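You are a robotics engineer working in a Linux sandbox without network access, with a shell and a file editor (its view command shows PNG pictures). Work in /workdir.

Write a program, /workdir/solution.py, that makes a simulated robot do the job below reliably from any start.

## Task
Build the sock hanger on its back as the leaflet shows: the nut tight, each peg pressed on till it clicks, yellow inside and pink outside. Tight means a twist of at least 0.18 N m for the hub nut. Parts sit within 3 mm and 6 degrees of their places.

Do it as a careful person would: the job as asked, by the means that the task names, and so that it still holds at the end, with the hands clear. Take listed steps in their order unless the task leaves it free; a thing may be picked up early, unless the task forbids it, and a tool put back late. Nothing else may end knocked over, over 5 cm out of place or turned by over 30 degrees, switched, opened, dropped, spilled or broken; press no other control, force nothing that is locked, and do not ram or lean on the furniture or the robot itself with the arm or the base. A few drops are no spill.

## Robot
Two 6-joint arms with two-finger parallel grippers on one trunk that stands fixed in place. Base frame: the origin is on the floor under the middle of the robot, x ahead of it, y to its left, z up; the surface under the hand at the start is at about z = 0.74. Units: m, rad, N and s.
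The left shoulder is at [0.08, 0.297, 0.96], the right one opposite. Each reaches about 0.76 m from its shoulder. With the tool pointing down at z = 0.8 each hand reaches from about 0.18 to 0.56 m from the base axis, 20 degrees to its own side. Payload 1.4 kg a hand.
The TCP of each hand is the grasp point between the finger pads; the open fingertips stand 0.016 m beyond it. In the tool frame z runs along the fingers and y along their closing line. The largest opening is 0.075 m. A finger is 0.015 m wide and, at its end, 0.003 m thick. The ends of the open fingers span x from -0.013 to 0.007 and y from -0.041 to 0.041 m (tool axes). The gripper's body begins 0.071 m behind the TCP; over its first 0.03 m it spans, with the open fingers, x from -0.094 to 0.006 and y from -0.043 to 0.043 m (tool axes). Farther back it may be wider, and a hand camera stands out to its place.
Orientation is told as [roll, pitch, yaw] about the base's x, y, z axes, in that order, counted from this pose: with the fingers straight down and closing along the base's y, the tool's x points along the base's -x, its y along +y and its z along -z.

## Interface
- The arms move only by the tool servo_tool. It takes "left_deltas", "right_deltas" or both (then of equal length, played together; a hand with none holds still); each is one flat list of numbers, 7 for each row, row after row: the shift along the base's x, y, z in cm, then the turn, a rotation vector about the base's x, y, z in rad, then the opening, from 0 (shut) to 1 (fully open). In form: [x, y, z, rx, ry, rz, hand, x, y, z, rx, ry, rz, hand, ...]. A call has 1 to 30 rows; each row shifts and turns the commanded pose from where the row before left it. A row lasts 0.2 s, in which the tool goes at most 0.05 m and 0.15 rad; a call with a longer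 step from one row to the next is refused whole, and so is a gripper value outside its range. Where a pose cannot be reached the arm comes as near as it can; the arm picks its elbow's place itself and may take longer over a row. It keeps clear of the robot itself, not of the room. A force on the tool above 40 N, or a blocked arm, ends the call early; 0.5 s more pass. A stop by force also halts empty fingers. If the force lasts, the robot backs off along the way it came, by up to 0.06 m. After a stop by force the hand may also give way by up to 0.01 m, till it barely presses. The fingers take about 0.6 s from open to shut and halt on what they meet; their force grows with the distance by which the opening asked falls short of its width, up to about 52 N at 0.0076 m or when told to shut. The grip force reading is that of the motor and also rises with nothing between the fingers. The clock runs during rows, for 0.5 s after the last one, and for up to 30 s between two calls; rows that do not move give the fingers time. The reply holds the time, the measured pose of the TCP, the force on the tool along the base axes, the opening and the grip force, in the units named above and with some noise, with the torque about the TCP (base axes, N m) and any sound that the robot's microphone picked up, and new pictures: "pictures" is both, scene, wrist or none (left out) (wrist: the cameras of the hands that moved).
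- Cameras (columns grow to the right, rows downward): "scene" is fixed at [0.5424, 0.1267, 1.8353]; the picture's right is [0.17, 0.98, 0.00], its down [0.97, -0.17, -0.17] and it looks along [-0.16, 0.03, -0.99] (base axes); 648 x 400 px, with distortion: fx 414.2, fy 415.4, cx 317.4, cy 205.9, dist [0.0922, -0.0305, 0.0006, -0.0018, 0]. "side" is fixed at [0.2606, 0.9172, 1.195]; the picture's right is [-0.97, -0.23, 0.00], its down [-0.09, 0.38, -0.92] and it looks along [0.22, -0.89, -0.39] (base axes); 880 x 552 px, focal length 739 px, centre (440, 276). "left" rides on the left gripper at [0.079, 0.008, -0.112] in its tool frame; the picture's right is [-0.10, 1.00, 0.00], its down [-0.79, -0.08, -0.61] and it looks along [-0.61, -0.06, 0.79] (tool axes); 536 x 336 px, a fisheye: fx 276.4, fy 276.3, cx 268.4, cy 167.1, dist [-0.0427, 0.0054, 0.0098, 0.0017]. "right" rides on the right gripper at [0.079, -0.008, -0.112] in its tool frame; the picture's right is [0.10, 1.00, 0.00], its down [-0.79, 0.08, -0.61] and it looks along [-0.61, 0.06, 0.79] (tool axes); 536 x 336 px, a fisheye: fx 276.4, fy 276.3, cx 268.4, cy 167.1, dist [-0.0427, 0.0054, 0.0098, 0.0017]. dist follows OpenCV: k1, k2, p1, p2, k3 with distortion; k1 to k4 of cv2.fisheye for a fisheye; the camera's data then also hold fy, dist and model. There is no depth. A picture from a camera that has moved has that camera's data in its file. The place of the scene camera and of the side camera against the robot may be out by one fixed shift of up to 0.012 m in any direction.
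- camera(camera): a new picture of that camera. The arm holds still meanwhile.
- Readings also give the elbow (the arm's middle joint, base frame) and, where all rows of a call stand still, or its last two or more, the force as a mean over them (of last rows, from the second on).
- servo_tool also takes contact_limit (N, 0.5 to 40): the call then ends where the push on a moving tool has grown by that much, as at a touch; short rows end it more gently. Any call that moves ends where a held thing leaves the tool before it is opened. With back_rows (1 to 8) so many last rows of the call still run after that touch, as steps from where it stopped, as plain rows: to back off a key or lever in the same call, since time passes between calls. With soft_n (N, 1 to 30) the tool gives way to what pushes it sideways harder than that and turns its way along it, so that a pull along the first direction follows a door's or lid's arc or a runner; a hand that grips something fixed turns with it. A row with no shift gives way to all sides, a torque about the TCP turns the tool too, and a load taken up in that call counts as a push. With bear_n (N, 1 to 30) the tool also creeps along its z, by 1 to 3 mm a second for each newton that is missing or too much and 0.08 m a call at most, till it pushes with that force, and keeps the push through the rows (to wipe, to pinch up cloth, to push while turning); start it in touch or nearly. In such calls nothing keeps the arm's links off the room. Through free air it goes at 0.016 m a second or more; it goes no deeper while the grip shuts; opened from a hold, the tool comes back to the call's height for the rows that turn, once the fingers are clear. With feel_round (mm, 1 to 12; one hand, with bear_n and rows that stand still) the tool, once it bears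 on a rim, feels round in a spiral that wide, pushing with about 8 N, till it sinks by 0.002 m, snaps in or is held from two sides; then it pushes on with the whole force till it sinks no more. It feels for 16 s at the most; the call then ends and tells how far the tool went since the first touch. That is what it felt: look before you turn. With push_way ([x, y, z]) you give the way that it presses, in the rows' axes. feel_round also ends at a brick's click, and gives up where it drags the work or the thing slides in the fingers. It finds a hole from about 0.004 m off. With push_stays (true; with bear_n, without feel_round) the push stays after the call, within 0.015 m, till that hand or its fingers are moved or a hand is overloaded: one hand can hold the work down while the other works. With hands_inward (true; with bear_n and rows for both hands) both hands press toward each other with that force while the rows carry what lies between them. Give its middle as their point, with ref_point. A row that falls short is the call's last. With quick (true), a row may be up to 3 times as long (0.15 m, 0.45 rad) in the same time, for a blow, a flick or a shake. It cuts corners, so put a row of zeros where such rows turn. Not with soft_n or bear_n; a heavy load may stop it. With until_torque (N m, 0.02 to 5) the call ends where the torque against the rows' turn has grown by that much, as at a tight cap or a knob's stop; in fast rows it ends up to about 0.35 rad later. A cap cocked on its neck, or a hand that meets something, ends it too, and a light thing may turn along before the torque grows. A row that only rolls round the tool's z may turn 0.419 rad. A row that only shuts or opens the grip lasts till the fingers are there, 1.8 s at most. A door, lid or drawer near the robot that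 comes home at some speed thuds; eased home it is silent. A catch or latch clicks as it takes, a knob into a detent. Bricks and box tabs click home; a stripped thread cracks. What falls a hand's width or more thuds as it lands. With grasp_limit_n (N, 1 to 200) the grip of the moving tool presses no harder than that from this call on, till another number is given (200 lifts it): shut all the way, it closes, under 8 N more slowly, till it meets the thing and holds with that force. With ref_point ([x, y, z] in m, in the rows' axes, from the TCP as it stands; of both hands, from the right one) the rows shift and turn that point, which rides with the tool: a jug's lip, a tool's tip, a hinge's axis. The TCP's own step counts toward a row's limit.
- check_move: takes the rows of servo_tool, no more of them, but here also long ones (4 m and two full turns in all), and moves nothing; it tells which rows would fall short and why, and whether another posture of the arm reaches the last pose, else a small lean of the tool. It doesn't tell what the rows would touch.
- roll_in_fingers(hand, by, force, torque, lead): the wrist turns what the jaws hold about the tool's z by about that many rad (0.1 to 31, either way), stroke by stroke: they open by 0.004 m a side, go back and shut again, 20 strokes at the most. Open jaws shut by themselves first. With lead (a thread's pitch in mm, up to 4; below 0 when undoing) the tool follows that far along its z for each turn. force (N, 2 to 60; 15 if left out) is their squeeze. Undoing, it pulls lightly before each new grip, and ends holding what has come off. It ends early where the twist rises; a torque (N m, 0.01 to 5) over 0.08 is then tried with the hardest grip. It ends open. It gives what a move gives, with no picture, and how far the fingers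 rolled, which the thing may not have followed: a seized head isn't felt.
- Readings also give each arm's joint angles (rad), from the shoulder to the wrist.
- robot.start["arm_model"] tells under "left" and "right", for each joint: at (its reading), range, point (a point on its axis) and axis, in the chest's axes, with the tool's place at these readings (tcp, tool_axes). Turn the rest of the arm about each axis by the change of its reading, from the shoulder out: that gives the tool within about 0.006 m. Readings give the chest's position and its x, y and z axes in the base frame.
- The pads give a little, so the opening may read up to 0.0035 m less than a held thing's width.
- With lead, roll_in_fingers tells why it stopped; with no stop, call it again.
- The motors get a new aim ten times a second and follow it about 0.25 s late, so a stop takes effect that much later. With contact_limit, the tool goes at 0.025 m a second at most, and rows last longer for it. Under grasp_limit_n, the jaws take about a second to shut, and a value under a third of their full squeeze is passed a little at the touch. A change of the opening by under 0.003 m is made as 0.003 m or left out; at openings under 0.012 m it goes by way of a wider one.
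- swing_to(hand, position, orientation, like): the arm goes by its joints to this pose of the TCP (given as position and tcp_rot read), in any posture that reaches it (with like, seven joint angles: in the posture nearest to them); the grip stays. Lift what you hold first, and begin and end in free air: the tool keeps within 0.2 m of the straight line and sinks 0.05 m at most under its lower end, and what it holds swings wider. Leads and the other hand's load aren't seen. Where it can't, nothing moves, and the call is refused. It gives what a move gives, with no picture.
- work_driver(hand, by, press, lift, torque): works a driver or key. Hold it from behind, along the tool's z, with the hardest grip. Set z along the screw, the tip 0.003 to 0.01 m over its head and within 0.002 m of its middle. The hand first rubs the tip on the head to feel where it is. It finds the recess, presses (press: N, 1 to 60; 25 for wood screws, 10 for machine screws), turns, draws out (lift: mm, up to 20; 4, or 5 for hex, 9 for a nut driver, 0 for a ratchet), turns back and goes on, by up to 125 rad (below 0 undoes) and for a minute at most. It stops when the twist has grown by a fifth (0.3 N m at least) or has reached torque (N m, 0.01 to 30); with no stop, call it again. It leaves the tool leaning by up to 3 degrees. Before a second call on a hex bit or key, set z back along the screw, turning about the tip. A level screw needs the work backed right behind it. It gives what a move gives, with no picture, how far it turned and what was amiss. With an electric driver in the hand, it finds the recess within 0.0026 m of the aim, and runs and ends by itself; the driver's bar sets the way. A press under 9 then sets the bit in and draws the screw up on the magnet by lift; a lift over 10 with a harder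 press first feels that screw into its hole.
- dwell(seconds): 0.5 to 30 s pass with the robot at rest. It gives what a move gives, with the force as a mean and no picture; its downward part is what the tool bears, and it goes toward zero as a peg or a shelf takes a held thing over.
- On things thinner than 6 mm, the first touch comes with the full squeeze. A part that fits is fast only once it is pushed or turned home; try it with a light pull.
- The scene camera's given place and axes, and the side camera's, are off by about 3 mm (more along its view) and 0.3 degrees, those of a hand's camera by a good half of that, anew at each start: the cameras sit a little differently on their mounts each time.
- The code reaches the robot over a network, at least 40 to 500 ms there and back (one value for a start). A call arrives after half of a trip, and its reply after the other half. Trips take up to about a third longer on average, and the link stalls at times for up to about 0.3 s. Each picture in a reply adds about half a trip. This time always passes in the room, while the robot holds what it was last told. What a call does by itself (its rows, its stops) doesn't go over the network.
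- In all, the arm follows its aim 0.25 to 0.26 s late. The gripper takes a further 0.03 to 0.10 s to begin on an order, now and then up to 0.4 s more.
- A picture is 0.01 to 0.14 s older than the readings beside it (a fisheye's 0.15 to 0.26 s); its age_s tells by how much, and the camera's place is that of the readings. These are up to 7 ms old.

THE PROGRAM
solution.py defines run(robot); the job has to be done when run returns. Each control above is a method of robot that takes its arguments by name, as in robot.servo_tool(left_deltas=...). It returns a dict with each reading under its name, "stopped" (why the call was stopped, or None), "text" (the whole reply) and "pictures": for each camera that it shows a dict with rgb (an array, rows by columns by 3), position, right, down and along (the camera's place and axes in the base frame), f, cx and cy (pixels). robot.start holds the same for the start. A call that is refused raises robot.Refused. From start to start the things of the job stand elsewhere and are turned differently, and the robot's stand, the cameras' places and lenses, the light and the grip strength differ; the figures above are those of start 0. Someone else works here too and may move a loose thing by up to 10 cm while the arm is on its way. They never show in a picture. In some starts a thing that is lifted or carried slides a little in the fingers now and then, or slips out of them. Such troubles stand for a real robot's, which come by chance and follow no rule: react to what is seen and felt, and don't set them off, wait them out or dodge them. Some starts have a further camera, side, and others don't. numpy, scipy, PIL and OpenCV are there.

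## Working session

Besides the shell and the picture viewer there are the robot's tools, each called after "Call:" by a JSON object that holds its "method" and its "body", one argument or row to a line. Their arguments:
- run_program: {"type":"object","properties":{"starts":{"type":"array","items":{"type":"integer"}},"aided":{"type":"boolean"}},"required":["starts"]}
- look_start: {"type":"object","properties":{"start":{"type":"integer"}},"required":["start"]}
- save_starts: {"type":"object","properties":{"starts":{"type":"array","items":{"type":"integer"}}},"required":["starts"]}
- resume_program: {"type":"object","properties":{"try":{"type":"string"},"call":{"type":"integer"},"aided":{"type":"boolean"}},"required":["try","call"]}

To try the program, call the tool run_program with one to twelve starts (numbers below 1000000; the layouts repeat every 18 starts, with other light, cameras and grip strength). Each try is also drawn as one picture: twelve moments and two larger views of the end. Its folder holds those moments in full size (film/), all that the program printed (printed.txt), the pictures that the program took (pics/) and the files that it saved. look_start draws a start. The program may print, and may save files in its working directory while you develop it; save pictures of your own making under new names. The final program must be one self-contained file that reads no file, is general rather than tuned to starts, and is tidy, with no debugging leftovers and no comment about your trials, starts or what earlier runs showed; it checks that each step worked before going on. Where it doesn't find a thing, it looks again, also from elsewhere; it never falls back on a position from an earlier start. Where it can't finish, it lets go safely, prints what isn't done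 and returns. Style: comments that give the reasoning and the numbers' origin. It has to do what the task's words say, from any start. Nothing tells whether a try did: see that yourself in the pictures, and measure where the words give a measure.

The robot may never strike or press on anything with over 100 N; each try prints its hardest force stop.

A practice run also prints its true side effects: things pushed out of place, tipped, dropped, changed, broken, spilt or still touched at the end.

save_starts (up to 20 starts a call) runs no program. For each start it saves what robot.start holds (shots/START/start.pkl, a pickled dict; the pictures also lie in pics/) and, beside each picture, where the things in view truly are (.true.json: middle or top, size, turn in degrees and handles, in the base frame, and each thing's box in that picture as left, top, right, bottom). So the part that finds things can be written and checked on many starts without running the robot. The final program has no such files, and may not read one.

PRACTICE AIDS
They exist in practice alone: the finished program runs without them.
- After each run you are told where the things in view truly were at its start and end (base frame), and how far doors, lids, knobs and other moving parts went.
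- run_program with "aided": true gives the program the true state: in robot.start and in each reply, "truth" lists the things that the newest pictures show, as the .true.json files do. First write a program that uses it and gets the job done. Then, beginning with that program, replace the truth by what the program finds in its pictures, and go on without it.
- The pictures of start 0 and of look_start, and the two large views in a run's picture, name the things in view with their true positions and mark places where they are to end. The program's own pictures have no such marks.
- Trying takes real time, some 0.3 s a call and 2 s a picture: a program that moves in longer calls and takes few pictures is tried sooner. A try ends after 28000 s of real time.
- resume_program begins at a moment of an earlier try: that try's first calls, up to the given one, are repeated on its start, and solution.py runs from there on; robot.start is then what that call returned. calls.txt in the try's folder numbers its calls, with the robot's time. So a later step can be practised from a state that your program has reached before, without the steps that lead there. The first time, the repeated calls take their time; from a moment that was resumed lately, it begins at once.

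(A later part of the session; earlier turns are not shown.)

```bash
cd /workdir; cat src/g_skills.py; cat src/d_state.py
```

```text
# -------------------------------------------------------------------- looking, taking and putting

class Worker:
    """What the hands can do with any part."""
    CLOSE_LOOK = 0.21  # from here the longest part just fits in above the fingers
    # The left hand's first looks, which overlap to cover its half: from the mat's middle, and yaw.
    SURVEY = [(-0.08, 0.3, 0.2), (0.1, 0.33, 0.3), (0.1, 0.1, -0.55), (-0.11, 0.1, 0)]

    def __init__(self, robot):
        self.robot, self.world = robot, World(robot)
        self.hands, self.active, self.plan = self.world.hands, None, None

    def held(self, hand):
        return next((part for part in self.world.known() if part.carrier is hand), None)

    def bulk(self, hand):
        """Points all over a gripper and what it carries, in the tool's frame."""
        return np.vstack([gripper_points(max(hand.opening, hand.width))] + [
            carry(inverse(hand.T) @ part.where(), SPARSE_SKINS[part.kind])
            for part in self.world.known() if part.holder() is hand])

    def move(self, hand, steps, rest=0, **options):
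        """Plays rows that should meet nothing unforeseen."""
        reply = hand.play(steps, rest, **options)
        self.check_grip(hand)
        if reply['stopped']:
            raise Mishap(f'the {hand.name} arm was stopped: {reply["stopped"]}')
        return reply

    def check_grip(self, hand):
        part = self.held(hand)
        if part and hand.width < 7 * MM:  # the thinnest grip reads 10 mm
            self.world.drop(part)
            raise Mishap(f'the {part} slipped out')

    def settle(self, hand, T, within=2 * MM, at=np.zeros(3), pace=0.008, tries=5):
        """Goes straight to a pose, then corrects till that point of the tool is near enough.

        The joints stick and then jump by about 1 mm, so full corrections would overshoot.
        """
        for _ in range(tries):
            miss = carry(T, at) - carry(hand.T, at)
            if (np.linalg.norm(miss / within) < 1
                    and np.linalg.norm(rotvec(T[:3, :3] @ hand.T[:3, :3].T)) < DEG):
                return
            share = 1 if np.linalg.norm(miss) > 2.5 * MM else 0.6
            self.move(hand, share * hand.steps_to(T, pace))
            # On the way down through free air the force reads 3 N at most.
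            if miss[2] < 0 and hand.force[2] > 8 and not self.held(hand):
                if hand.T[2, 3] > T[2, 3] + 3 * MM:
                    raise Mishap('the fingers have come down on something')
                T = raised(T, hand.T[2, 3] - T[2, 3] + MM)  # they are on the ground, which will do
        if np.linalg.norm((carry(T, at) - carry(hand.T, at)) / (within + 4 * MM)) > 1:
            raise Mishap(f'the {hand.name} arm falls short')

    def go(self, hand, T):
        """Goes through free air to a pose, with the other arm out of the way."""
        if self.active not in (None, hand):
            self.park()
        self.active = hand
        self.move(hand, hand.steps_along(*Relief(self.world).route(hand, T, self.bulk(hand))))

    def park(self):
        if self.active:
            self.go(self.active, self.active.parked)
        self.active = None

    def above(self, T, least):
        """The pose raised by at least that much, and till the fingers can open without touching."""
        T = raised(T, least + np.arange(0, 0.08, 0.005))
        return T[Relief(self.world).clear(T, FINGER_SWEEP, 0.008).argmax()]

    def set_fingers(self, hand, opening):
        hand.opening = opening
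        self.move(hand, [], rest=1)

    def open_wide(self, hand):
        """Takes the fingers out of the picture's middle, having first risen clear of the pegs."""
        if hand.opening < Hand.FULL_OPENING:
            self.settle(hand, self.above(hand.T, 0), 4 * MM)
            self.set_fingers(hand, Hand.FULL_OPENING)

    def look(self, hand):
        for _ in range(3):
            view = View(self.move(hand, [], rest=1, pictures='wrist')['pictures'][hand.name])
            if self.world.align(view, hand):
                break
        return self.world.see(view, hand)

    def look_at(self, spot, distance, hands=None, yaw=0):
        """Looks at a spot from about that far, if a free hand can get there."""
        # 17 degrees off the tool's axis is the middle of what the fingers leave of the picture.
        ahead = Hand.CAMERA + distance * (rot(-17 * DEG * Y) @ Z)
        yaws, leans = np.meshgrid(np.arange(-1.2, 1.21, 0.2), np.arange(-0.15, 0.7, 0.1))
        T = (pose(spot) @ turn(Z, yaws.ravel()) @ turn(-Y, leans.ravel()) @ pose(R=DOWN)
             @ pose(-ahead))
        relief, points = Relief(self.world), gripper_points(Hand.FULL_OPENING)
        wish = np.where(relief.clear(T, points, 0.015), 0.5 * np.abs(yaws.ravel() - yaw), np.inf)
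        options = [(reach_cost(hand, T, 0) + wish + 0.3 * (hand is not self.active), hand)
                   for hand in hands or self.hands if not self.held(hand)]
        costs, hand = min(options, key=lambda option: option[0].min())
        if np.isfinite(costs.min()):
            self.open_wide(hand)
            self.go(hand, T[costs.argmin()])
            return self.look(hand)
        return {}

    def survey(self):
        """Finds the mat from overhead, then lets each hand look over its half of it.

        Seeing the same things from several sides also shows each arm's errors.
        """
        for hand in self.hands:  # they start well above the table
            path = np.linspace(hand.q, hand.solve(hand.parked)[0], 150)
            self.move(hand, hand.steps_along(path))
        for _ in range(3):
            view = View(self.robot.camera(camera='scene')['pictures']['scene'])
            if self.world.find_mat(view):
                break
        else:
            raise Mishap('the mat is not to be seen')
        self.world.note_bare_ground(view)
        for hand in self.hands:
            for x, y, yaw in self.SURVEY:
                self.look_at(self.world.mat.T[:3, 3] + [x, y * hand.side, 0], 0.31, [hand],
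                             yaw * hand.side)
        self.world.end_survey()

    def find_missing(self):
        """Looks all over the table, first where they were last seen, till all parts are known."""
        world = self.world
        for yaw in (0, 0.7, -0.7):
            spots = [world.mat.T[:3, 3] + [x, y, 0] for x in (-0.18, -0.06, 0.06, 0.18)
                     for y in np.arange(-0.4, 0.41, 0.16)]
            spots += [np.r_[spot[:2], MAT_TOP] for spot in world.last_seen.values()]
            while spots and world.missing():
                # Most promising is what has shown neither bare ground nor a known thing.
                strange = ~world.bare & (Relief(world).wide < MAT_TOP + MM) & world.on_table()
                promise = np.array([strange[np.linalg.norm(GRID - spot, axis=2) < 0.1].mean()
                                    for spot in spots])
                if world.missing()[0] in world.last_seen:
                    promise -= np.linalg.norm(spots - world.last_seen[world.missing()[0]], axis=1)
                self.look_at(spots.pop(promise.argmax()), 0.27, yaw=yaw)
        if world.missing():
            raise Mishap('not to be found: ' + ', '.join(f'{c} {k}' for k, c in world.missing()))

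    def inspect(self, part):
        """Makes sure from close by how a part lies, each time from another side."""
        for _ in range(2):
            if part.T is not None and part.clearest < 0.8 / self.CLOSE_LOOK:
                yaw = (0, 0.7, -0.7)[part.inspections % 3]
                self.look_at(part.middle(), self.CLOSE_LOOK, yaw=yaw)
                part.inspections += 1

    def shut_on(self, hand, part, width):
        self.set_fingers(hand, 0)
        if abs(hand.width + MM - width) > 3 * MM:  # the pads give by about 1 mm
            part.clearest = 0
            raise Mishap(f'the fingers shut to {hand.width / MM:.0f} mm on the {part}')

    def take(self, plan):
        """Picks a part up, and with a mounted one the hanger.

        Returns False, with nothing touched, if it or what is round it turns out to lie otherwise.
        """
        self.plan, hand, part = plan, plan.hand, plan.part
        load = self.world.hub if part.carrier else part
        planned = part.where() @ plan.grip
        self.open_wide(hand)
        self.go(hand, self.above(planned, HOVER))
        load.loosen(self.world.doubt(load, load.T, 2, 2))  # so the close looks count the most
        for height in (0.018, 0):  # a look from each level, since the part may be moved meanwhile
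            fit = self.look(hand).get(part)
            if part.T is None:
                return False
            T = part.where() @ plan.grip
            change = twist_between(planned, T, planned[:3, 3])
            if np.linalg.norm(change[:3]) > 0.012 or np.linalg.norm(change[3:]) > 15 * DEG:
                return False
            if height:
                if np.isinf(Relief(self.world, part).pick_costs(hand, part)[plan.number]):
                    return False
                if not (fit and fit.fair):
                    part.clearest = 0
                    raise Mishap(f'the {part} is not clearly seen')
                self.set_fingers(hand, plan.width + Grips.ROOM)
            self.settle(hand, raised(T, height), 1.2 * MM)
        self.shut_on(hand, part, plan.width)
        # The fingers centre the part and turn its faces to theirs; the rest stays as it was seen.
        gripped = inverse(part.where() @ plan.grip) @ load.where()
        load.give_to(hand)
        load.stuck = 0
        load.loosen(spread([0.5, 2, 0.5], [2, 1, 3]), np.zeros(3))
        load.tie(gripped, spread([10, 0.4, 10], [1, 20, 1]), np.zeros(3))
        self.settle(hand, raised(hand.T, 0.025), 6 * MM)
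        return True

    def look_at_load(self, part):
        """Looks at a held part, which may have slid in the fingers, and at what is below it."""
        fits = self.look(part.carrier)
        if not fits[part].fair:
            raise Mishap(f'the {part} is not clearly seen in the fingers')
        return fits

    def let_go(self, hand, height=0.04):
        """Opens just wide enough to clear the part, and draws up between the pads' planes."""
        hand.opening = min(hand.width + 12 * MM, Hand.FULL_OPENING)
        rise = hand.T[:3, 1] * hand.T[2, 1]  # a finger that is below the other is to stay put
        hand.play([np.r_[3 * MM * rise, 0, 0, 0]] * 2)
        self.move(hand, hand.steps_to(pose(height * unit(Z - rise)) @ hand.T, 0.015))

    def press(self, hand, force, rest):
        """Pushes straight down. The robot may end such a call by itself, which is no mishap."""
        reply = hand.play([], rest, bear_n=force, push_way=[0, 0, -1])
        self.check_grip(hand)
        return reply

    def look_back(self, hand):
        """Looks at what the hand has just left."""
        self.open_wide(hand)
        return self.look(hand)

    def put_down(self, target):
        """Lays down what was last taken. It may have slid in the fingers, so the way is felt."""
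        hand = self.plan.hand
        self.go(hand, raised(target, 0.035) @ self.plan.grip)
        self.press(hand, 3, 20)
        load = self.held(hand)
        load.give_to(None)
        load.strayed = False
        self.world.lay(load, 3, 4)
        self.let_go(hand)
        self.look_back(hand)


# ---------------------------------------------------------------------- what is known, and how well

class Mishap(Exception):
    """A step went otherwise than planned; whoever catches it looks afresh and tries again."""


class Filter:
    """One Kalman filter over the errors of all poses. Each owner keeps its own best guess."""

    def __init__(self):
        self.P, self.owners = np.zeros((0, 0)), []

    def enrol(self, owner, covariance):
        self.P = block_diag(self.P, covariance)
        self.owners.append(owner)
        return slice(len(self.P) - len(covariance), len(self.P))

    def covariance(self, G):
        return G @ self.P @ G.T

    def correct(self, G, information, pull):
        """Takes in a measurement of G times the errors, given in information form."""
        PG = self.P @ G.T
        gain = PG @ np.linalg.inv(np.eye(len(G)) + information @ G @ PG)
        self.P = self.P - gain @ information @ PG.T
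        self.P = (self.P + self.P.T) / 2
        step = gain @ pull
        for owner in self.owners:
            owner.absorb(step[owner.slot])

    def replace(self, slot, G, noise=0):
        """The errors in that slot become G times the present errors, plus fresh noise."""
        A = np.eye(len(self.P))
        A[slot] = G
        self.P = A @ self.P @ A.T
        self.P[slot, slot] += noise


class Part:
    """A part, with its pose T in the frame of its carrier: a hand, another part or the room."""

    def __init__(self, state, kind, colour):
        self.state, self.kind, self.colour, self.solid = state, kind, colour, SOLIDS[kind]
        self.sort, self.T, self.carrier = (kind, colour), None, None
        self.seat = None      # its place on the carrier, once it is mounted
        self.clearest = 0     # how good the best view of it was, since it last moved
        self.inspections = 0
        self.strayed = False  # whether it has come to where it is by a fall or a push
        self.stuck = 0        # how often no way to move it was found, since it last moved
        self.spoilt = defaultdict(float)  # for each hand, extra costs of grips that have failed
        self.slot = state.enrol(self, np.zeros((6, 6)))

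    def __str__(self):
        return f'{self.colour} {self.kind}'

    def frame(self):
        return self.carrier.where() if self.carrier else np.eye(4)

    def holder(self):
        """The hand that carries the part or the whole hanger with it, or None."""
        return self.carrier.holder() if isinstance(self.carrier, Part) else self.carrier

    def where(self):
        if self.T is None:
            raise Mishap(f'the {self} is no longer where it was')
        return self.frame() @ self.T

    def middle(self):
        return carry(self.where(), self.solid.middle)

    def jacobian(self, at):
        """How the part's twist at a point follows from the filter's errors."""
        G = self.carrier.jacobian(at) if self.carrier else np.zeros((6, len(self.state.P)))
        G[:, self.slot] += lever(self.middle(), at) @ twist_axes(self.frame()[:3, :3])
        return G

    def absorb(self, step):
        if self.T is not None:
            self.T = twisted(self.T, step, carry(self.T, self.solid.middle))

    def put(self, T, covariance, carrier=None):
        """Starts afresh from this pose."""
        self.T, self.carrier = T, carrier
        self.state.replace(self.slot, 0, covariance)

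    def give_to(self, carrier):
        """From now on the part moves with this carrier."""
        T, at = self.where(), self.middle()
        G = self.jacobian(at) - (carrier.jacobian(at) if carrier else 0)
        self.carrier = carrier
        self.T = inverse(self.frame()) @ T
        self.state.replace(self.slot, twist_axes(self.frame()[:3, :3].T) @ G)

    def loosen(self, covariance, about=None):
        """The part may have moved on its carrier; the covariance is in the carrier's axes."""
        L = np.eye(6) if about is None else lever(about, carry(self.T, self.solid.middle))
        self.state.P[self.slot, self.slot] += L @ covariance @ L.T

    def tie(self, T, covariance, about):
        """Takes in that the part must lie about so on its carrier."""
        G = np.zeros((6, len(self.state.P)))
        G[:, self.slot] = lever(carry(self.T, self.solid.middle), about)
        information = np.linalg.inv(covariance)
        self.state.correct(G, information, information @ twist_between(self.T, T, about))


class Hand:
    """An arm: its readings, their errors as far as they are known, and its moves."""
    # The errors, in this order: the joints' zeros, the arm's stand, what these two leave
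    # unexplained in the present posture, and the camera's seat on the gripper.
    JOINTS, STAND, LOCAL, SEAT = (slice(k, k + 6) for k in range(0, 24, 6))
    LOCAL_ERROR = spread(0.8, 0.2)
    FULL_OPENING = 0.075
    CAMERA = np.array([0.079, 0, -0.112])  # its place in the tool's frame

    def __init__(self, robot, name, state):
        self.robot, self.name, self.state = robot, name, state
        self.side = 1 if name == 'left' else -1
        self.linkage = Linkage(robot.start['arm_model'][name], robot.start['chest position'])
        self.errors = np.zeros(24)
        self.slot = state.enrol(self, block_diag(
            np.eye(6) * (2 * DEG) ** 2, spread(12, 0.5), self.LOCAL_ERROR, spread(1.8, 0.2)))
        self.q, self.opening = None, self.FULL_OPENING
        self.read(robot.start)
        # It waits at the side, out of the other arm's way and the scene camera's view. Its home,
        # high over the near edge of the table, is a way round anything on the table.
        self.parked = pose([0.26, 0.58 * self.side, 1.0], rot(0.95 * self.side * Z) @ DOWN)
        self.home = self.solve(pose([0.3, 0.28 * self.side, 1.0], DOWN))[0]

    def read(self, reply):
        q = np.array(reply[self.name + '_joint angles'])[Linkage.USED]
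        if self.q is not None:  # the local error is forgotten over about half a radian
            kept = np.exp(-np.linalg.norm(q - self.q) / 0.5)
            local = np.arange(len(self.state.P))[self.slot][self.LOCAL]
            slot = slice(local[0], local[-1] + 1)
            self.errors[self.LOCAL] *= kept
            self.state.replace(slot, kept * np.eye(len(self.state.P))[slot],
                               (1 - kept ** 2) * self.LOCAL_ERROR)
        R = Rotation.from_euler('xyz', reply[self.name + '_tcp_rot']).as_matrix() @ DOWN
        self.q, self.reading = q, pose(reply[self.name + '_position'], R)
        self.width = reply[self.name + '_width']
        self.force = np.array(reply.get(self.name + '_mean force',
                                        reply[self.name + '_wrist_force']))
        self._update()

    def absorb(self, step):
        self.errors += step
        self._update()

    def _update(self):
        self.stand = twisted(np.eye(4), self.errors[self.STAND], self.linkage.base)
        T, self.axes, self.points = self.linkage.forward(self.q + self.errors[self.JOINTS], True)
        T = self.stand @ T @ inverse(self.linkage.forward(self.q)) @ self.reading
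        self.T = twisted(T, self.errors[self.LOCAL], T[:3, 3])

    def where(self):
        return self.T

    def camera(self, view):
        seat = twisted(np.eye(4), self.errors[self.SEAT], np.zeros(3))
        return self.T @ inverse(self.reading) @ view.given @ seat

    def jacobian(self, at, view=None):
        """How the twist of the tool, or of the view's camera, follows from the filter's errors."""
        G = np.zeros((6, len(self.state.P)))
        own = G[:, self.slot]
        own[:, self.JOINTS] = np.c_[np.cross(self.axes, at - np.array(self.points)), self.axes].T
        own[:, self.STAND] = lever(self.linkage.base, at)
        own[:, self.LOCAL] = lever(self.T[:3, 3], at)
        if view:
            own[:, self.SEAT] = lever(view.T[:3, 3], at) @ twist_axes(view.T[:3, :3])
        return G

    def solve(self, T):
        """The joint readings that truly put the tool at these poses, and the room they leave."""
        return self.linkage.solve(inverse(self.stand) @ T, self.errors[self.JOINTS])

    def tool_at(self, q):
        return self.stand @ self.linkage.forward(q + self.errors[self.JOINTS])

    def reading_for(self, T):
        return self.linkage.forward(self.solve(twisted(T, -self.errors[self.LOCAL], T[:3, 3]))[0])

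    def play(self, steps, rest=0, **options):
        """Sends rows of (shift, turn) and then that many still ones."""
        steps = np.vstack([np.reshape(steps, (-1, 6)), np.zeros((max(rest, 1 - len(steps)), 6))])
        rows = np.c_[steps[:, :3] * 100, steps[:, 3:],
                     np.full(len(steps), self.opening / self.FULL_OPENING)]
        for chunk in np.array_split(rows, -(-len(rows) // 30)):
            reply = self.robot.servo_tool(**{self.name + '_deltas': chunk.ravel().tolist()},
                                          **options)
            self.read(reply)
            if reply['stopped']:
                break
        return reply

    def steps_to(self, T, pace):
        """Equal rows for the straight way to a true pose, at most that many m in each."""
        twist = twist_between(self.reading, self.reading_for(T), self.reading[:3, 3])
        rows = int(max(np.linalg.norm(twist[:3]) / pace, np.linalg.norm(twist[3:]) / 0.1)) + 1
        return np.tile(twist / rows, (rows, 1))

    def steps_round(self, point, angle):
        """Rows that swing the tool about the true upright through a point, as far as it can go."""
        start = self.tool_at(self.q)
        point = carry(start @ inverse(self.T), point)
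        turns = turn(Z, np.linspace(0, angle, int(abs(angle) / 0.135) + 2))
        way = pose(point) @ turns @ pose(-point) @ start
        q, room = self.solve(way)
        room = np.minimum(room, self.solve(raised(way, 0.04))[1])  # it has to get away upward
        T = self.linkage.forward(q[:1 + (np.minimum.accumulate(room[1:]) > 0.01).sum()])
        return np.array([twist_between(a, b, a[:3, 3]) for a, b in zip(T, T[1:])])

    def steps_along(self, *paths):
        """Rows along closely sampled paths of the joints, within the limits for one row."""
        steps, last = [], self.linkage.forward(self.q)
        for path in paths:
            for k, T in enumerate(self.linkage.forward(path)):
                twist = twist_between(last, T, last[:3, 3])
                share = max(np.linalg.norm(twist[:3]) / 0.03, np.linalg.norm(twist[3:]) / 0.11)
                if share > (1 if k < len(path) - 1 else 0.1):
                    rows = int(share / 1.3) + 1
                    steps += [twist / rows] * rows
                    last = T
        return np.array(steps)
```

```bash
cd /workdir; cat src/e_world.py
```

```text
# ------------------------------------------------------------------- finding and following parts

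KIT = {('hub', 'teal'): 1, ('arm', 'white'): 4, ('hook', 'teal'): 1, ('disc', 'white'): 1,
       ('nut', 'red'): 1, ('peg', 'yellow'): 4, ('peg', 'pink'): 4}

# The ways in which a part can lie, the right way up first, each with the headings that look
# different. A peg tapers by 5 degrees, which is how it lies on a narrow side.
ALL_ROUND = np.arange(0, 360, 10) * DEG
UPRIGHT, OVER = np.eye(4), turn(X, np.pi)
ON_EDGE, ON_FACE = turn(Y, 95 * DEG), turn(Y, 90 * DEG) @ turn(Z, 90 * DEG)
RESTS = dict(
    hub=[(UPRIGHT, ALL_ROUND)],
    arm=[(turn(X, a * DEG), ALL_ROUND) for a in (0, 90, -90)],
    hook=[(UPRIGHT, ALL_ROUND), (OVER, ALL_ROUND)],
    disc=[(UPRIGHT, [0]), (OVER, [0])],
    nut=[(UPRIGHT, [0]), (OVER, [0]), (turn(X, 90 * DEG), ALL_ROUND[::2])],
    peg=[(UPRIGHT, ALL_ROUND[:18:2]), (ON_EDGE, ALL_ROUND), (ON_FACE, ALL_ROUND)])

# What the gripper hides from its own camera, with a margin for the camera's seat.
FINGERS = {side: finger_model(side, 1.5) for side in (1, -1)}
PALM = Solid([block(-94, 10, 66, -100, -60)], spacing=50)
# A held peg's top is in the gripper's shade, whose edge is easily taken for the peg's.
SHADE = Solid([block(-8.3, 8.3, 6.4, 42, 68)], spacing=50)


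def top_points(kind, count=40):
    """Some points on a part that show from above even in the finished hanger."""
    skin = SOLIDS[kind].skin(3)
    radius = np.linalg.norm(skin[:, :2], axis=1)
    hidden = SOLIDS[kind].holds(skin + 1.5 * MM * Z) | ~SOLIDS[kind].holds(skin - MM * Z)
    skin = skin[~hidden & (radius > dict(hub=38, arm=20, hook=20, disc=15).get(kind, -1) * MM)]
    return skin[np.random.default_rng(0).permutation(len(skin))[:count]]


TOPS = {kind: top_points(kind, 4 if kind in ('peg', 'nut') else 40) for kind, _ in KIT}


def tilt(T):
    return np.arccos(np.clip(T[..., 2, 2], -1, 1))


def rest_of(kind, T):
    """The way of lying that is nearest to this pose."""
    return max((rest for rest, _ in RESTS[kind]), key=lambda rest: T[2, :3] @ rest[2, :3])


def distance_to(mask):
    return cv2.distanceTransform(np.uint8(~mask), cv2.DIST_L2, 5)


def difference(solid, A, B):
    """How far the solid's shape at one pose stands off that at the other."""
    a, b = carry(A, solid.corners), carry(B, solid.points)
    return np.linalg.norm(a[:, None] - b, axis=2).min(1).max()


class World:
    """The mat, the parts and the hands, kept up to date from the pictures."""
    MAT_ERROR = spread(2, 0.4)  # the cloth's edge is soft
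    FARTHEST = 0.42             # from farther away a 6 mm hole is less than 4 pixels wide

    def __init__(self, robot):
        self.robot, self.state = robot, Filter()
        self.hands = [Hand(robot, name, self.state) for name in ('left', 'right')]
        self.mat = Part(self.state, 'mat', 'blue')
        # One spare of each sort, so that a false sighting in the first survey doesn't keep a real
        # part from being entered. The hub can't be mistaken.
        self.parts = [Part(self.state, *sort) for sort, count in KIT.items()
                      for _ in range(count + (sort[0] != 'hub'))]
        self.hub, self.last_seen, self.surveyed = self.parts[0], {}, False
        self.pins = np.zeros((0, 3))                # the pegs' holders, which stay on the mat
        self.bare = np.zeros(GRID.shape[:2], bool)  # where a picture has shown table or mat

    def known(self):
        return [part for part in self.parts if part.T is not None]

    def hanger(self):
        """The hub and all that is on it."""
        return [part for part in self.known()
                if part is self.hub or isinstance(part.carrier, Part)]

    def jolt(self, shift, angle):
        """The hanger may have slid and turned on the mat, and its arms swung in their slots."""
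        self.hub.loosen(spread([shift, shift, 0], [0, 0, angle]))
        for part in self.hanger():
            if part.kind in ('arm', 'hook'):
                part.loosen(spread(0, [0, 0, min(angle, 2.5)]), part.T[:3, 3])

    def missing(self):
        """The sorts of which too few are known."""
        known = [part.sort for part in self.known()]
        return [sort for sort, count in KIT.items() if known.count(sort) < count]

    def end_survey(self):
        """Where one too many of a sort was entered, the one farthest off the mat is false."""
        for sort, count in KIT.items():
            parts = [part for part in self.known() if part.sort == sort]
            if len(parts) > count:
                self.forget(max(parts, key=lambda part: self.off_mat(part.middle())))
        self.surveyed = True

    def forget(self, part):
        """It isn't where it was thought to be."""
        self.last_seen[part.sort] = part.middle()
        part.T = part.carrier = part.seat = None
        part.strayed = self.surveyed

    def drop(self, part):
        """It has left the fingers. A hanger is too large to get far; a single part may roll."""
        if part is self.hub and len(self.hanger()) > 1:
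            part.give_to(None)
            self.lay(part, 6, 6)
        else:
            self.forget(part)

    def off_mat(self, points):
        """How far the points lie outside the mat's edge; below zero on it."""
        return (np.abs(carry(inverse(self.mat.T), points)[..., :2]) - MAT_HALF).max(-1)

    def ground(self, points):
        return np.where(self.off_mat(points) < 0, MAT_TOP, TABLE_TOP)

    def set_down(self, solid, T):
        """The pose moved up or down till it stands on the mat or the table."""
        corners = carry(T, solid.corners)
        return raised(T, (self.ground(corners) - corners[..., 2]).max(-1))

    def may_lean(self, part, T):
        """Whether it may be propped on the mat's edge or, having strayed, on anything else."""
        points = carry(T, part.solid.points)
        if part.strayed:
            props = np.vstack([self.pins] + [
                carry(other.where(), other.solid.points)
                for other in self.known() if other is not part and not other.holder()])
            if cKDTree(props[:, :2]).query(points[:, :2])[0].min() < 5 * MM:
                return True
        return (self.off_mat(points).min() < 4 * MM
                and self.off_mat(carry(T, part.solid.middle)) > -8 * MM)

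    def doubt(self, part, T, shift, angle):
        """Covariance of a part at rest."""
        if self.may_lean(part, T):
            lean = min(12, 0.35 / part.solid.radius)  # the 7 mm step tips small parts most
            return spread([shift, shift, 3], [lean, lean, angle])
        if part.kind == 'peg' and tilt(T) < 0.5:  # it has some play on its holder pin
            return spread([shift, shift, 0.1], [0.5, 0.5, 2 * angle])
        return spread([shift, shift, 0.1], [0.1, 0.1, angle])

    def lay(self, part, shift, angle):
        """Enters a loose part as having come to rest about where it is."""
        T = part.T
        if not self.may_lean(part, T):
            rest = rest_of(part.kind, T)
            level = rot(rotvec((T @ inverse(rest))[:3, :3]) * Z)
            T = pose(part.middle(), level) @ rest @ pose(-part.solid.middle)
        part.put(self.set_down(part.solid, T), self.doubt(part, T, shift, angle))

    def find_mat(self, view):
        """Takes the largest blue patch for the mat."""
        _, labels, stats, _ = cv2.connectedComponentsWithStats(
            np.uint8(view.colours['blue'] > 0.5))
        if len(stats) < 2:
            return False
        pixels = np.argwhere(labels == 1 + stats[1:, cv2.CC_STAT_AREA].argmax())[:, ::-1]
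        centre, size, angle = cv2.minAreaRect(np.float32(view.at_height(pixels, MAT_TOP)[:, :2]))
        missing = np.abs(2 * MAT_HALF - np.sort(size)) / 2 / MM  # part of it may be out of view
        if missing.max() > 100:
            return False
        angle = wrap(2 * (angle + 90 * (size[0] > size[1])) * DEG) / 2
        self.mat.put(pose([*centre, MAT_TOP]) @ turn(Z, angle),
                     spread([*(missing + 4), 0], [0, 0, 0.5]))
        return True

    def note_bare_ground(self, view):
        pixels = view.project(GRID)
        bare = view.shows(pixels) & (look_up(view.colours['ground'], pixels) > 0.7)
        # The leaflet's drawings have specks of the same colours.
        self.bare |= cv2.morphologyEx(np.uint8(bare), cv2.MORPH_OPEN, np.ones((9, 9))) > 0

    def on_table(self):
        """The cells with some bare ground near them."""
        return cv2.blur(np.float32(self.bare), (31, 31)) > 0.6

    def align(self, view, hand):
        """Sets a hand's camera right on the mat's outline, which can't be mistaken.

        Returns False if the outline is elsewhere, as when the arm has not yet come to rest.
        """
        view.T, before = hand.camera(view), self.state.P
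        for _ in range(2):  # the second time from close by, where the model is linear
            self.state.P = before
            fit = self._fit(view, hand, self.mat)
            if fit.support > 0.3:
                self._learn(view, hand, self.mat, fit)
        return fit.seen < 0.25 or fit.support > 0.2

    def see(self, view, hand):
        """Takes in an aligned picture from a hand's camera. Returns the known parts' fits to it."""
        self._regain(view, hand)
        fits = self._follow(view, hand)
        self._discover(view, hand, fits)
        self.note_bare_ground(view)
        return fits

    @staticmethod
    def _gripper(hand):
        return [(solid, hand.T @ pose([0, side * hand.width / 2, 0]))
                for side, solid in FINGERS.items()] + [(PALM, hand.T)]

    def blockers(self, view, hand, T, part):
        """The solids that may hide some of a part at that pose."""
        found = self._gripper(hand)
        if part.kind == 'peg' and part.carrier is hand:
            found.append((SHADE, T))
        sight = carry(T, part.solid.middle) - view.T[:3, 3]
        for other in self.known():
            aside = np.linalg.norm(np.cross(other.middle() - view.T[:3, 3], unit(sight)))
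            if other is not part and aside < other.solid.radius + part.solid.radius:
                found.append((other.solid, other.where()))
        return found

    def _relative(self, view, hand, part):
        at = part.middle()
        return part.jacobian(at) - hand.jacobian(at, view)

    def _model_error(self, view, part):
        """No single picture is believed more closely than to half a pixel."""
        if part is self.mat:
            return self.MAT_ERROR
        sight, axes = part.middle() - view.T[:3, 3], twist_axes(part.where()[:3, :3])
        blur = 0.5 * np.linalg.norm(sight) / view.f[0]
        error = axes @ np.diag(np.r_[blur, blur, blur, blur / part.solid.levers] ** 2) @ axes.T
        if part.holder():  # off the ground only its size tells how far away it is
            error[:3, :3] += np.outer(sight, sight) * (blur / part.solid.levers.min()) ** 2
        return error

    def _fit(self, view, hand, part):
        T, covariance = part.where(), self.state.covariance(self._relative(view, hand, part))
        return Fit(view, part.solid, part.colour, T, covariance + self._model_error(view, part),
                   self.blockers(view, hand, T, part))

    def _learn(self, view, hand, part, fit):
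        error = self._model_error(view, part) * max(1, 0.7 / max(fit.support, 0.1)) ** 4
        # Neighbouring edge points err alike, so only about every sixth tells something new.
        soften = np.linalg.inv(6 * np.eye(6) + fit.information @ error)
        self.state.correct(self._relative(view, hand, part),
                           soften @ fit.information, soften @ fit.pull)
        view.T = hand.camera(view)

    def _regain(self, view, hand):
        """Finds the hanger by its colours if it has slid or turned too far for the edge fits."""
        parts, hub = self.hanger(), self.hub
        if len(parts) < 2 or hub.carrier or view.distance(hub.middle()) > self.FARTHEST:
            return
        points = [carry(inverse(hub.T) @ part.where(), TOPS[part.kind]) for part in parts]
        hidden = np.zeros(view.size[::-1], np.uint8)
        for solid, T in self._gripper(hand) + [(part.solid, part.where()) for part in self.known()
                                               if part.carrier is hand]:
            view.silhouette(solid, T, hidden)
        shown = view.shows(view.pixels) & (hidden == 0)
        # White that has no ground near it is the leaflet.
        scale = view.distance(hub.middle()) / view.f[0]
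        near_ground = distance_to(view.colours['ground'] > 0.5) * scale < 0.02
        maps = {colour: cv2.GaussianBlur(
            shown * (near_ground * view.colours[colour] - view.colours['ground']), (0, 0), 2)
            for colour in {part.colour for part in parts}}

        def scores(T):
            return sum(look_up(maps[part.colour], view.project(carry(T, own))).sum(-1)
                       for part, own in zip(parts, points))

        in_view = look_up(np.float32(shown), view.project(carry(hub.T, np.vstack(points))))
        if in_view.mean() < 0.35 or scores(hub.T) > 0.5 * in_view.sum():
            return
        best = hub.T
        for size, trials in zip((25, 25, 10, 4, 1.5), scattered(5, 800, 3)):  # in mm and degrees
            T = best @ pose(size * trials * [MM, MM, 0]) @ turn(Z, size * trials[:, 2] * DEG)
            best = T[scores(T).argmax()]
        if scores(best) > scores(hub.T) + 0.2 * in_view.sum():
            before = hub.T, self.state.P.copy()
            old_score = sum(max(0, self._fit(view, hand, part).score) for part in parts)
            hub.T = best
            self.lay(hub, 0, 0)
            self.jolt(2.5, 2.5)
            fits = [self._fit(view, hand, part) for part in parts]
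            votes = [fit.good for fit in fits if fit.seen > 0.4]
            if sum(votes) <= len(votes) / 2 or sum(max(0, fit.score) for fit in fits) < old_score:
                hub.T, self.state.P = before  # the edges don't bear it out

    def _follow(self, view, hand):
        """Fits the known parts, the best seen first."""
        fits = {}

        def merit(part):
            shown = view.shows(view.project(carry(part.where(), TOPS[part.kind]))).mean()
            return shown ** 3 * min(part.solid.radius, 0.04) / view.distance(part.middle()) ** 2

        for part in sorted(self.known(), key=merit, reverse=True):
            distance = view.distance(part.middle())
            if distance > self.FARTHEST:
                continue
            fit = self._fit(view, hand, part)
            if part.carrier is hand:
                fit = self._allow_for_slide(view, hand, part, fit)
            loose = part.carrier is None and not any(other.carrier is part for other in self.parts)
            if loose and fit.seen > 0.7:
                # Look-alike poses are weighed anew when the view is better or the fit is poor.
                if fit.seen / distance > 1.1 * part.clearest or fit.flawed or not fit.good:
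                    fit = self._review(view, hand, part, fit)
            fits[part] = fit
            if fit.good:
                self._learn(view, hand, part, fit)
            elif fit.seen > 0.6 and fit.support < 0.25 and loose:
                self.forget(part)
        return fits

    def _allow_for_slide(self, view, hand, part, fit):
        """Takes a held part to have slid between the pads if that fits the picture better."""
        before = self.state.P.copy()
        down = np.r_[hand.T[2, :3] * [1, 0, 1], 0, 0, 0] * 4 * MM  # its weight draws it this way
        part.loosen(spread([1.5, 0.1, 1.5], [0.2, 6, 0.2]) + np.outer(down, down), np.zeros(3))
        slid = self._fit(view, hand, part)
        if slid.score > max(fit.score, 0) * 1.1 + 6 and slid.twist[2] < 1.5 * MM:  # not upward
            return slid
        self.state.P = before
        return fit

    def _review(self, view, hand, part, fit):
        blob = (view.silhouette(part.solid, fit.T) > 0) & (view.colours[part.colour] > 0.5)
        found = blob.sum() > 30 and self._identify(
            view, hand, [part], blob, self._explained(view, hand, part))
        if found and found[1].score > fit.score + 3:
            # A standing peg looks much like one that lies along the line of sight. Had it truly
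            # fallen, other views would miss it altogether, and it would be looked for anew.
            fallen = part.kind == 'peg' and tilt(found[1].T) > tilt(fit.T) + 1
            if not fallen and difference(part.solid, found[1].T, fit.T) > 2.5 * MM:
                return self._adopt(view, hand, *found)
        if fit.good:
            part.clearest = fit.seen / view.distance(part.middle()) * (0.7 if fit.flawed else 1)
        return fit

    def _explained(self, view, hand, but=None):
        """The pixels that show the gripper, a known part or nothing."""
        mask = np.zeros(view.size[::-1], np.uint8)
        for solid, T in self._gripper(hand):
            view.silhouette(solid, T, mask)
        for part in self.known():
            if part is not but:
                view.silhouette(part.solid, part.where(), mask)
        return (distance_to(mask > 0) < 2.5) | ~view.shows(view.pixels)

    def _discover(self, view, hand, fits):
        """Looks for the parts that are not known, blob by blob, the largest first."""
        def wanted():
            return {part.sort: part for part in self.parts[::-1] if part.T is None
                    and (part.sort in self.missing() or not self.surveyed)}.values()

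        if not wanted():
            return
        spots = view.at_height(view.pixels, MAT_TOP)
        distance = view.distance(spots)
        near = (distance < self.FARTHEST) & (view.T[2, 3] - MAT_TOP > 0.5 * distance)
        near &= spots[..., 0] < 0.74  # no hand gets farther, not even to look more closely
        scale = distance / view.f[0]
        while missing := wanted():
            hidden = self._explained(view, hand)
            # No part is wider than 9 cm; what covers more is the leaflet, the basket or the floor.
            bulky = distance_to((view.colours['ground'] > 0.5) | hidden) * scale > 0.055
            usable = near & ~hidden & (distance_to(bulky) * scale > 0.055)
            blobs = [(colour, blob) for colour in sorted({part.colour for part in missing})
                     for blob in view.blobs(colour, usable) if (scale[blob] ** 2).sum() > 120e-6]
            for colour, blob in sorted(blobs, key=lambda entry: -entry[1].sum()):
                parts = [part for part in missing if part.colour == colour]
                found = self._identify(view, hand, parts, blob, hidden)
                if found:
                    fits[found[0]] = self._adopt(view, hand, *found)
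                    self._learn(view, hand, found[0], fits[found[0]])
                    break
                near &= ~blob
            else:
                return

    def _shapes(self, part, spot):
        """The ways in which the part may lie there, about its middle."""
        shapes = [turn(Z, headings) @ rest for rest, headings in RESTS[part.kind]]
        if part.kind == 'nut' and abs(self.off_mat(spot)) < 0.02:  # it may lean on the mat's edge
            inside = carry(inverse(self.mat.T), spot)[:2]
            k = np.argmax(np.abs(inside) - MAT_HALF)
            edge = np.cross(Z, self.mat.T[:3, k] * np.sign(inside[k]))
            shapes.append(turn(edge, np.array([20, 40]) * DEG))
        return np.vstack(shapes) @ pose(-part.solid.middle)

    def _guesses(self, view, part, blob, hidden):
        """Poses of a part on a blob of its colour, each with how well the outlines agree."""
        solid, centre = part.solid, np.argwhere(blob).mean(0)[::-1]
        spot = view.at_height(centre, MAT_TOP + 8 * MM)
        reach = int(1.3 * solid.radius / view.distance(spot) * view.f[0]) + 6
        x, y, w, h = cv2.boundingRect(np.uint8(blob))
        evidence = np.pad((2 * view.colours[part.colour] - 1) * ~hidden, reach)
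        evidence = evidence[y:y + h + 2 * reach, x:x + w + 2 * reach]
        for shape in self._shapes(part, spot):
            z = carry(self.set_down(solid, pose(spot) @ shape), solid.middle)[2]
            inside = view.silhouette(solid, pose(view.at_height(centre, z)) @ shape,
                                     np.zeros((2 * reach + 1,) * 2, np.uint8), centre - reach)
            around = cv2.dilate(inside, np.ones((9, 9))) - cv2.dilate(inside, np.ones((3, 3)))
            template = np.float32(inside / inside.sum() - around / max(1, around.sum())) / 2
            _, best, _, shift = cv2.minMaxLoc(cv2.matchTemplate(evidence, template, cv2.TM_CCORR))
            T = pose(view.at_height(np.add(shift, (x, y)), z)) @ shape
            yield best, part, self.set_down(solid, T)

    def _identify(self, view, hand, parts, blob, hidden):
        """Which of these parts the blob is, and how it lies: (part, fit) or None."""
        guesses = [guess for part in parts for guess in self._guesses(view, part, blob, hidden)]
        least = max(0.4, max(guess[0] for guess in guesses) - 0.12)
        found = []
        for score, part, T in guesses:
            if score > least:
                doubt = self.doubt(part, T, 3, 5) + spread(1, 0.4)
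                if part.kind == 'arm':  # the template says little about where it is lengthwise
                    doubt[:3, :3] += np.outer(T[:3, 0], T[:3, 0]) * 0.012 ** 2
                blockers = self.blockers(view, hand, T, part)
                fit = Fit(view, part.solid, part.colour, T, doubt, blockers)
                if fit.support > 0.47 and fit.seen > 0.7:
                    # A part has mat or table round it; the basket's rim and the leaflet don't.
                    # Only a very close fit may do with less, as beside the table's rim.
                    around = fit.edges.across(np.array([6.]), fit.edges.outline)
                    ground, unseen = (look_up(np.float32(image), around) > 0.4
                                      for image in (view.colours['ground'], hidden))
                    taken = hidden[view.silhouette(part.solid, fit.T) > 0].mean()
                    ringed = (ground | unseen).mean() > 0.72 or fit.support > 0.68
                    if ground.mean() > 0.52 and ringed and taken < 0.4:
                        found.append((part, fit))
        return max(found, key=lambda entry: entry[1].score, default=None)

    def _adopt(self, view, hand, part, fit):
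        part.T = fit.T
        self.lay(part, 4, 5)
        part.clearest = fit.seen / view.distance(part.middle())
        return self._fit(view, hand, part)
```

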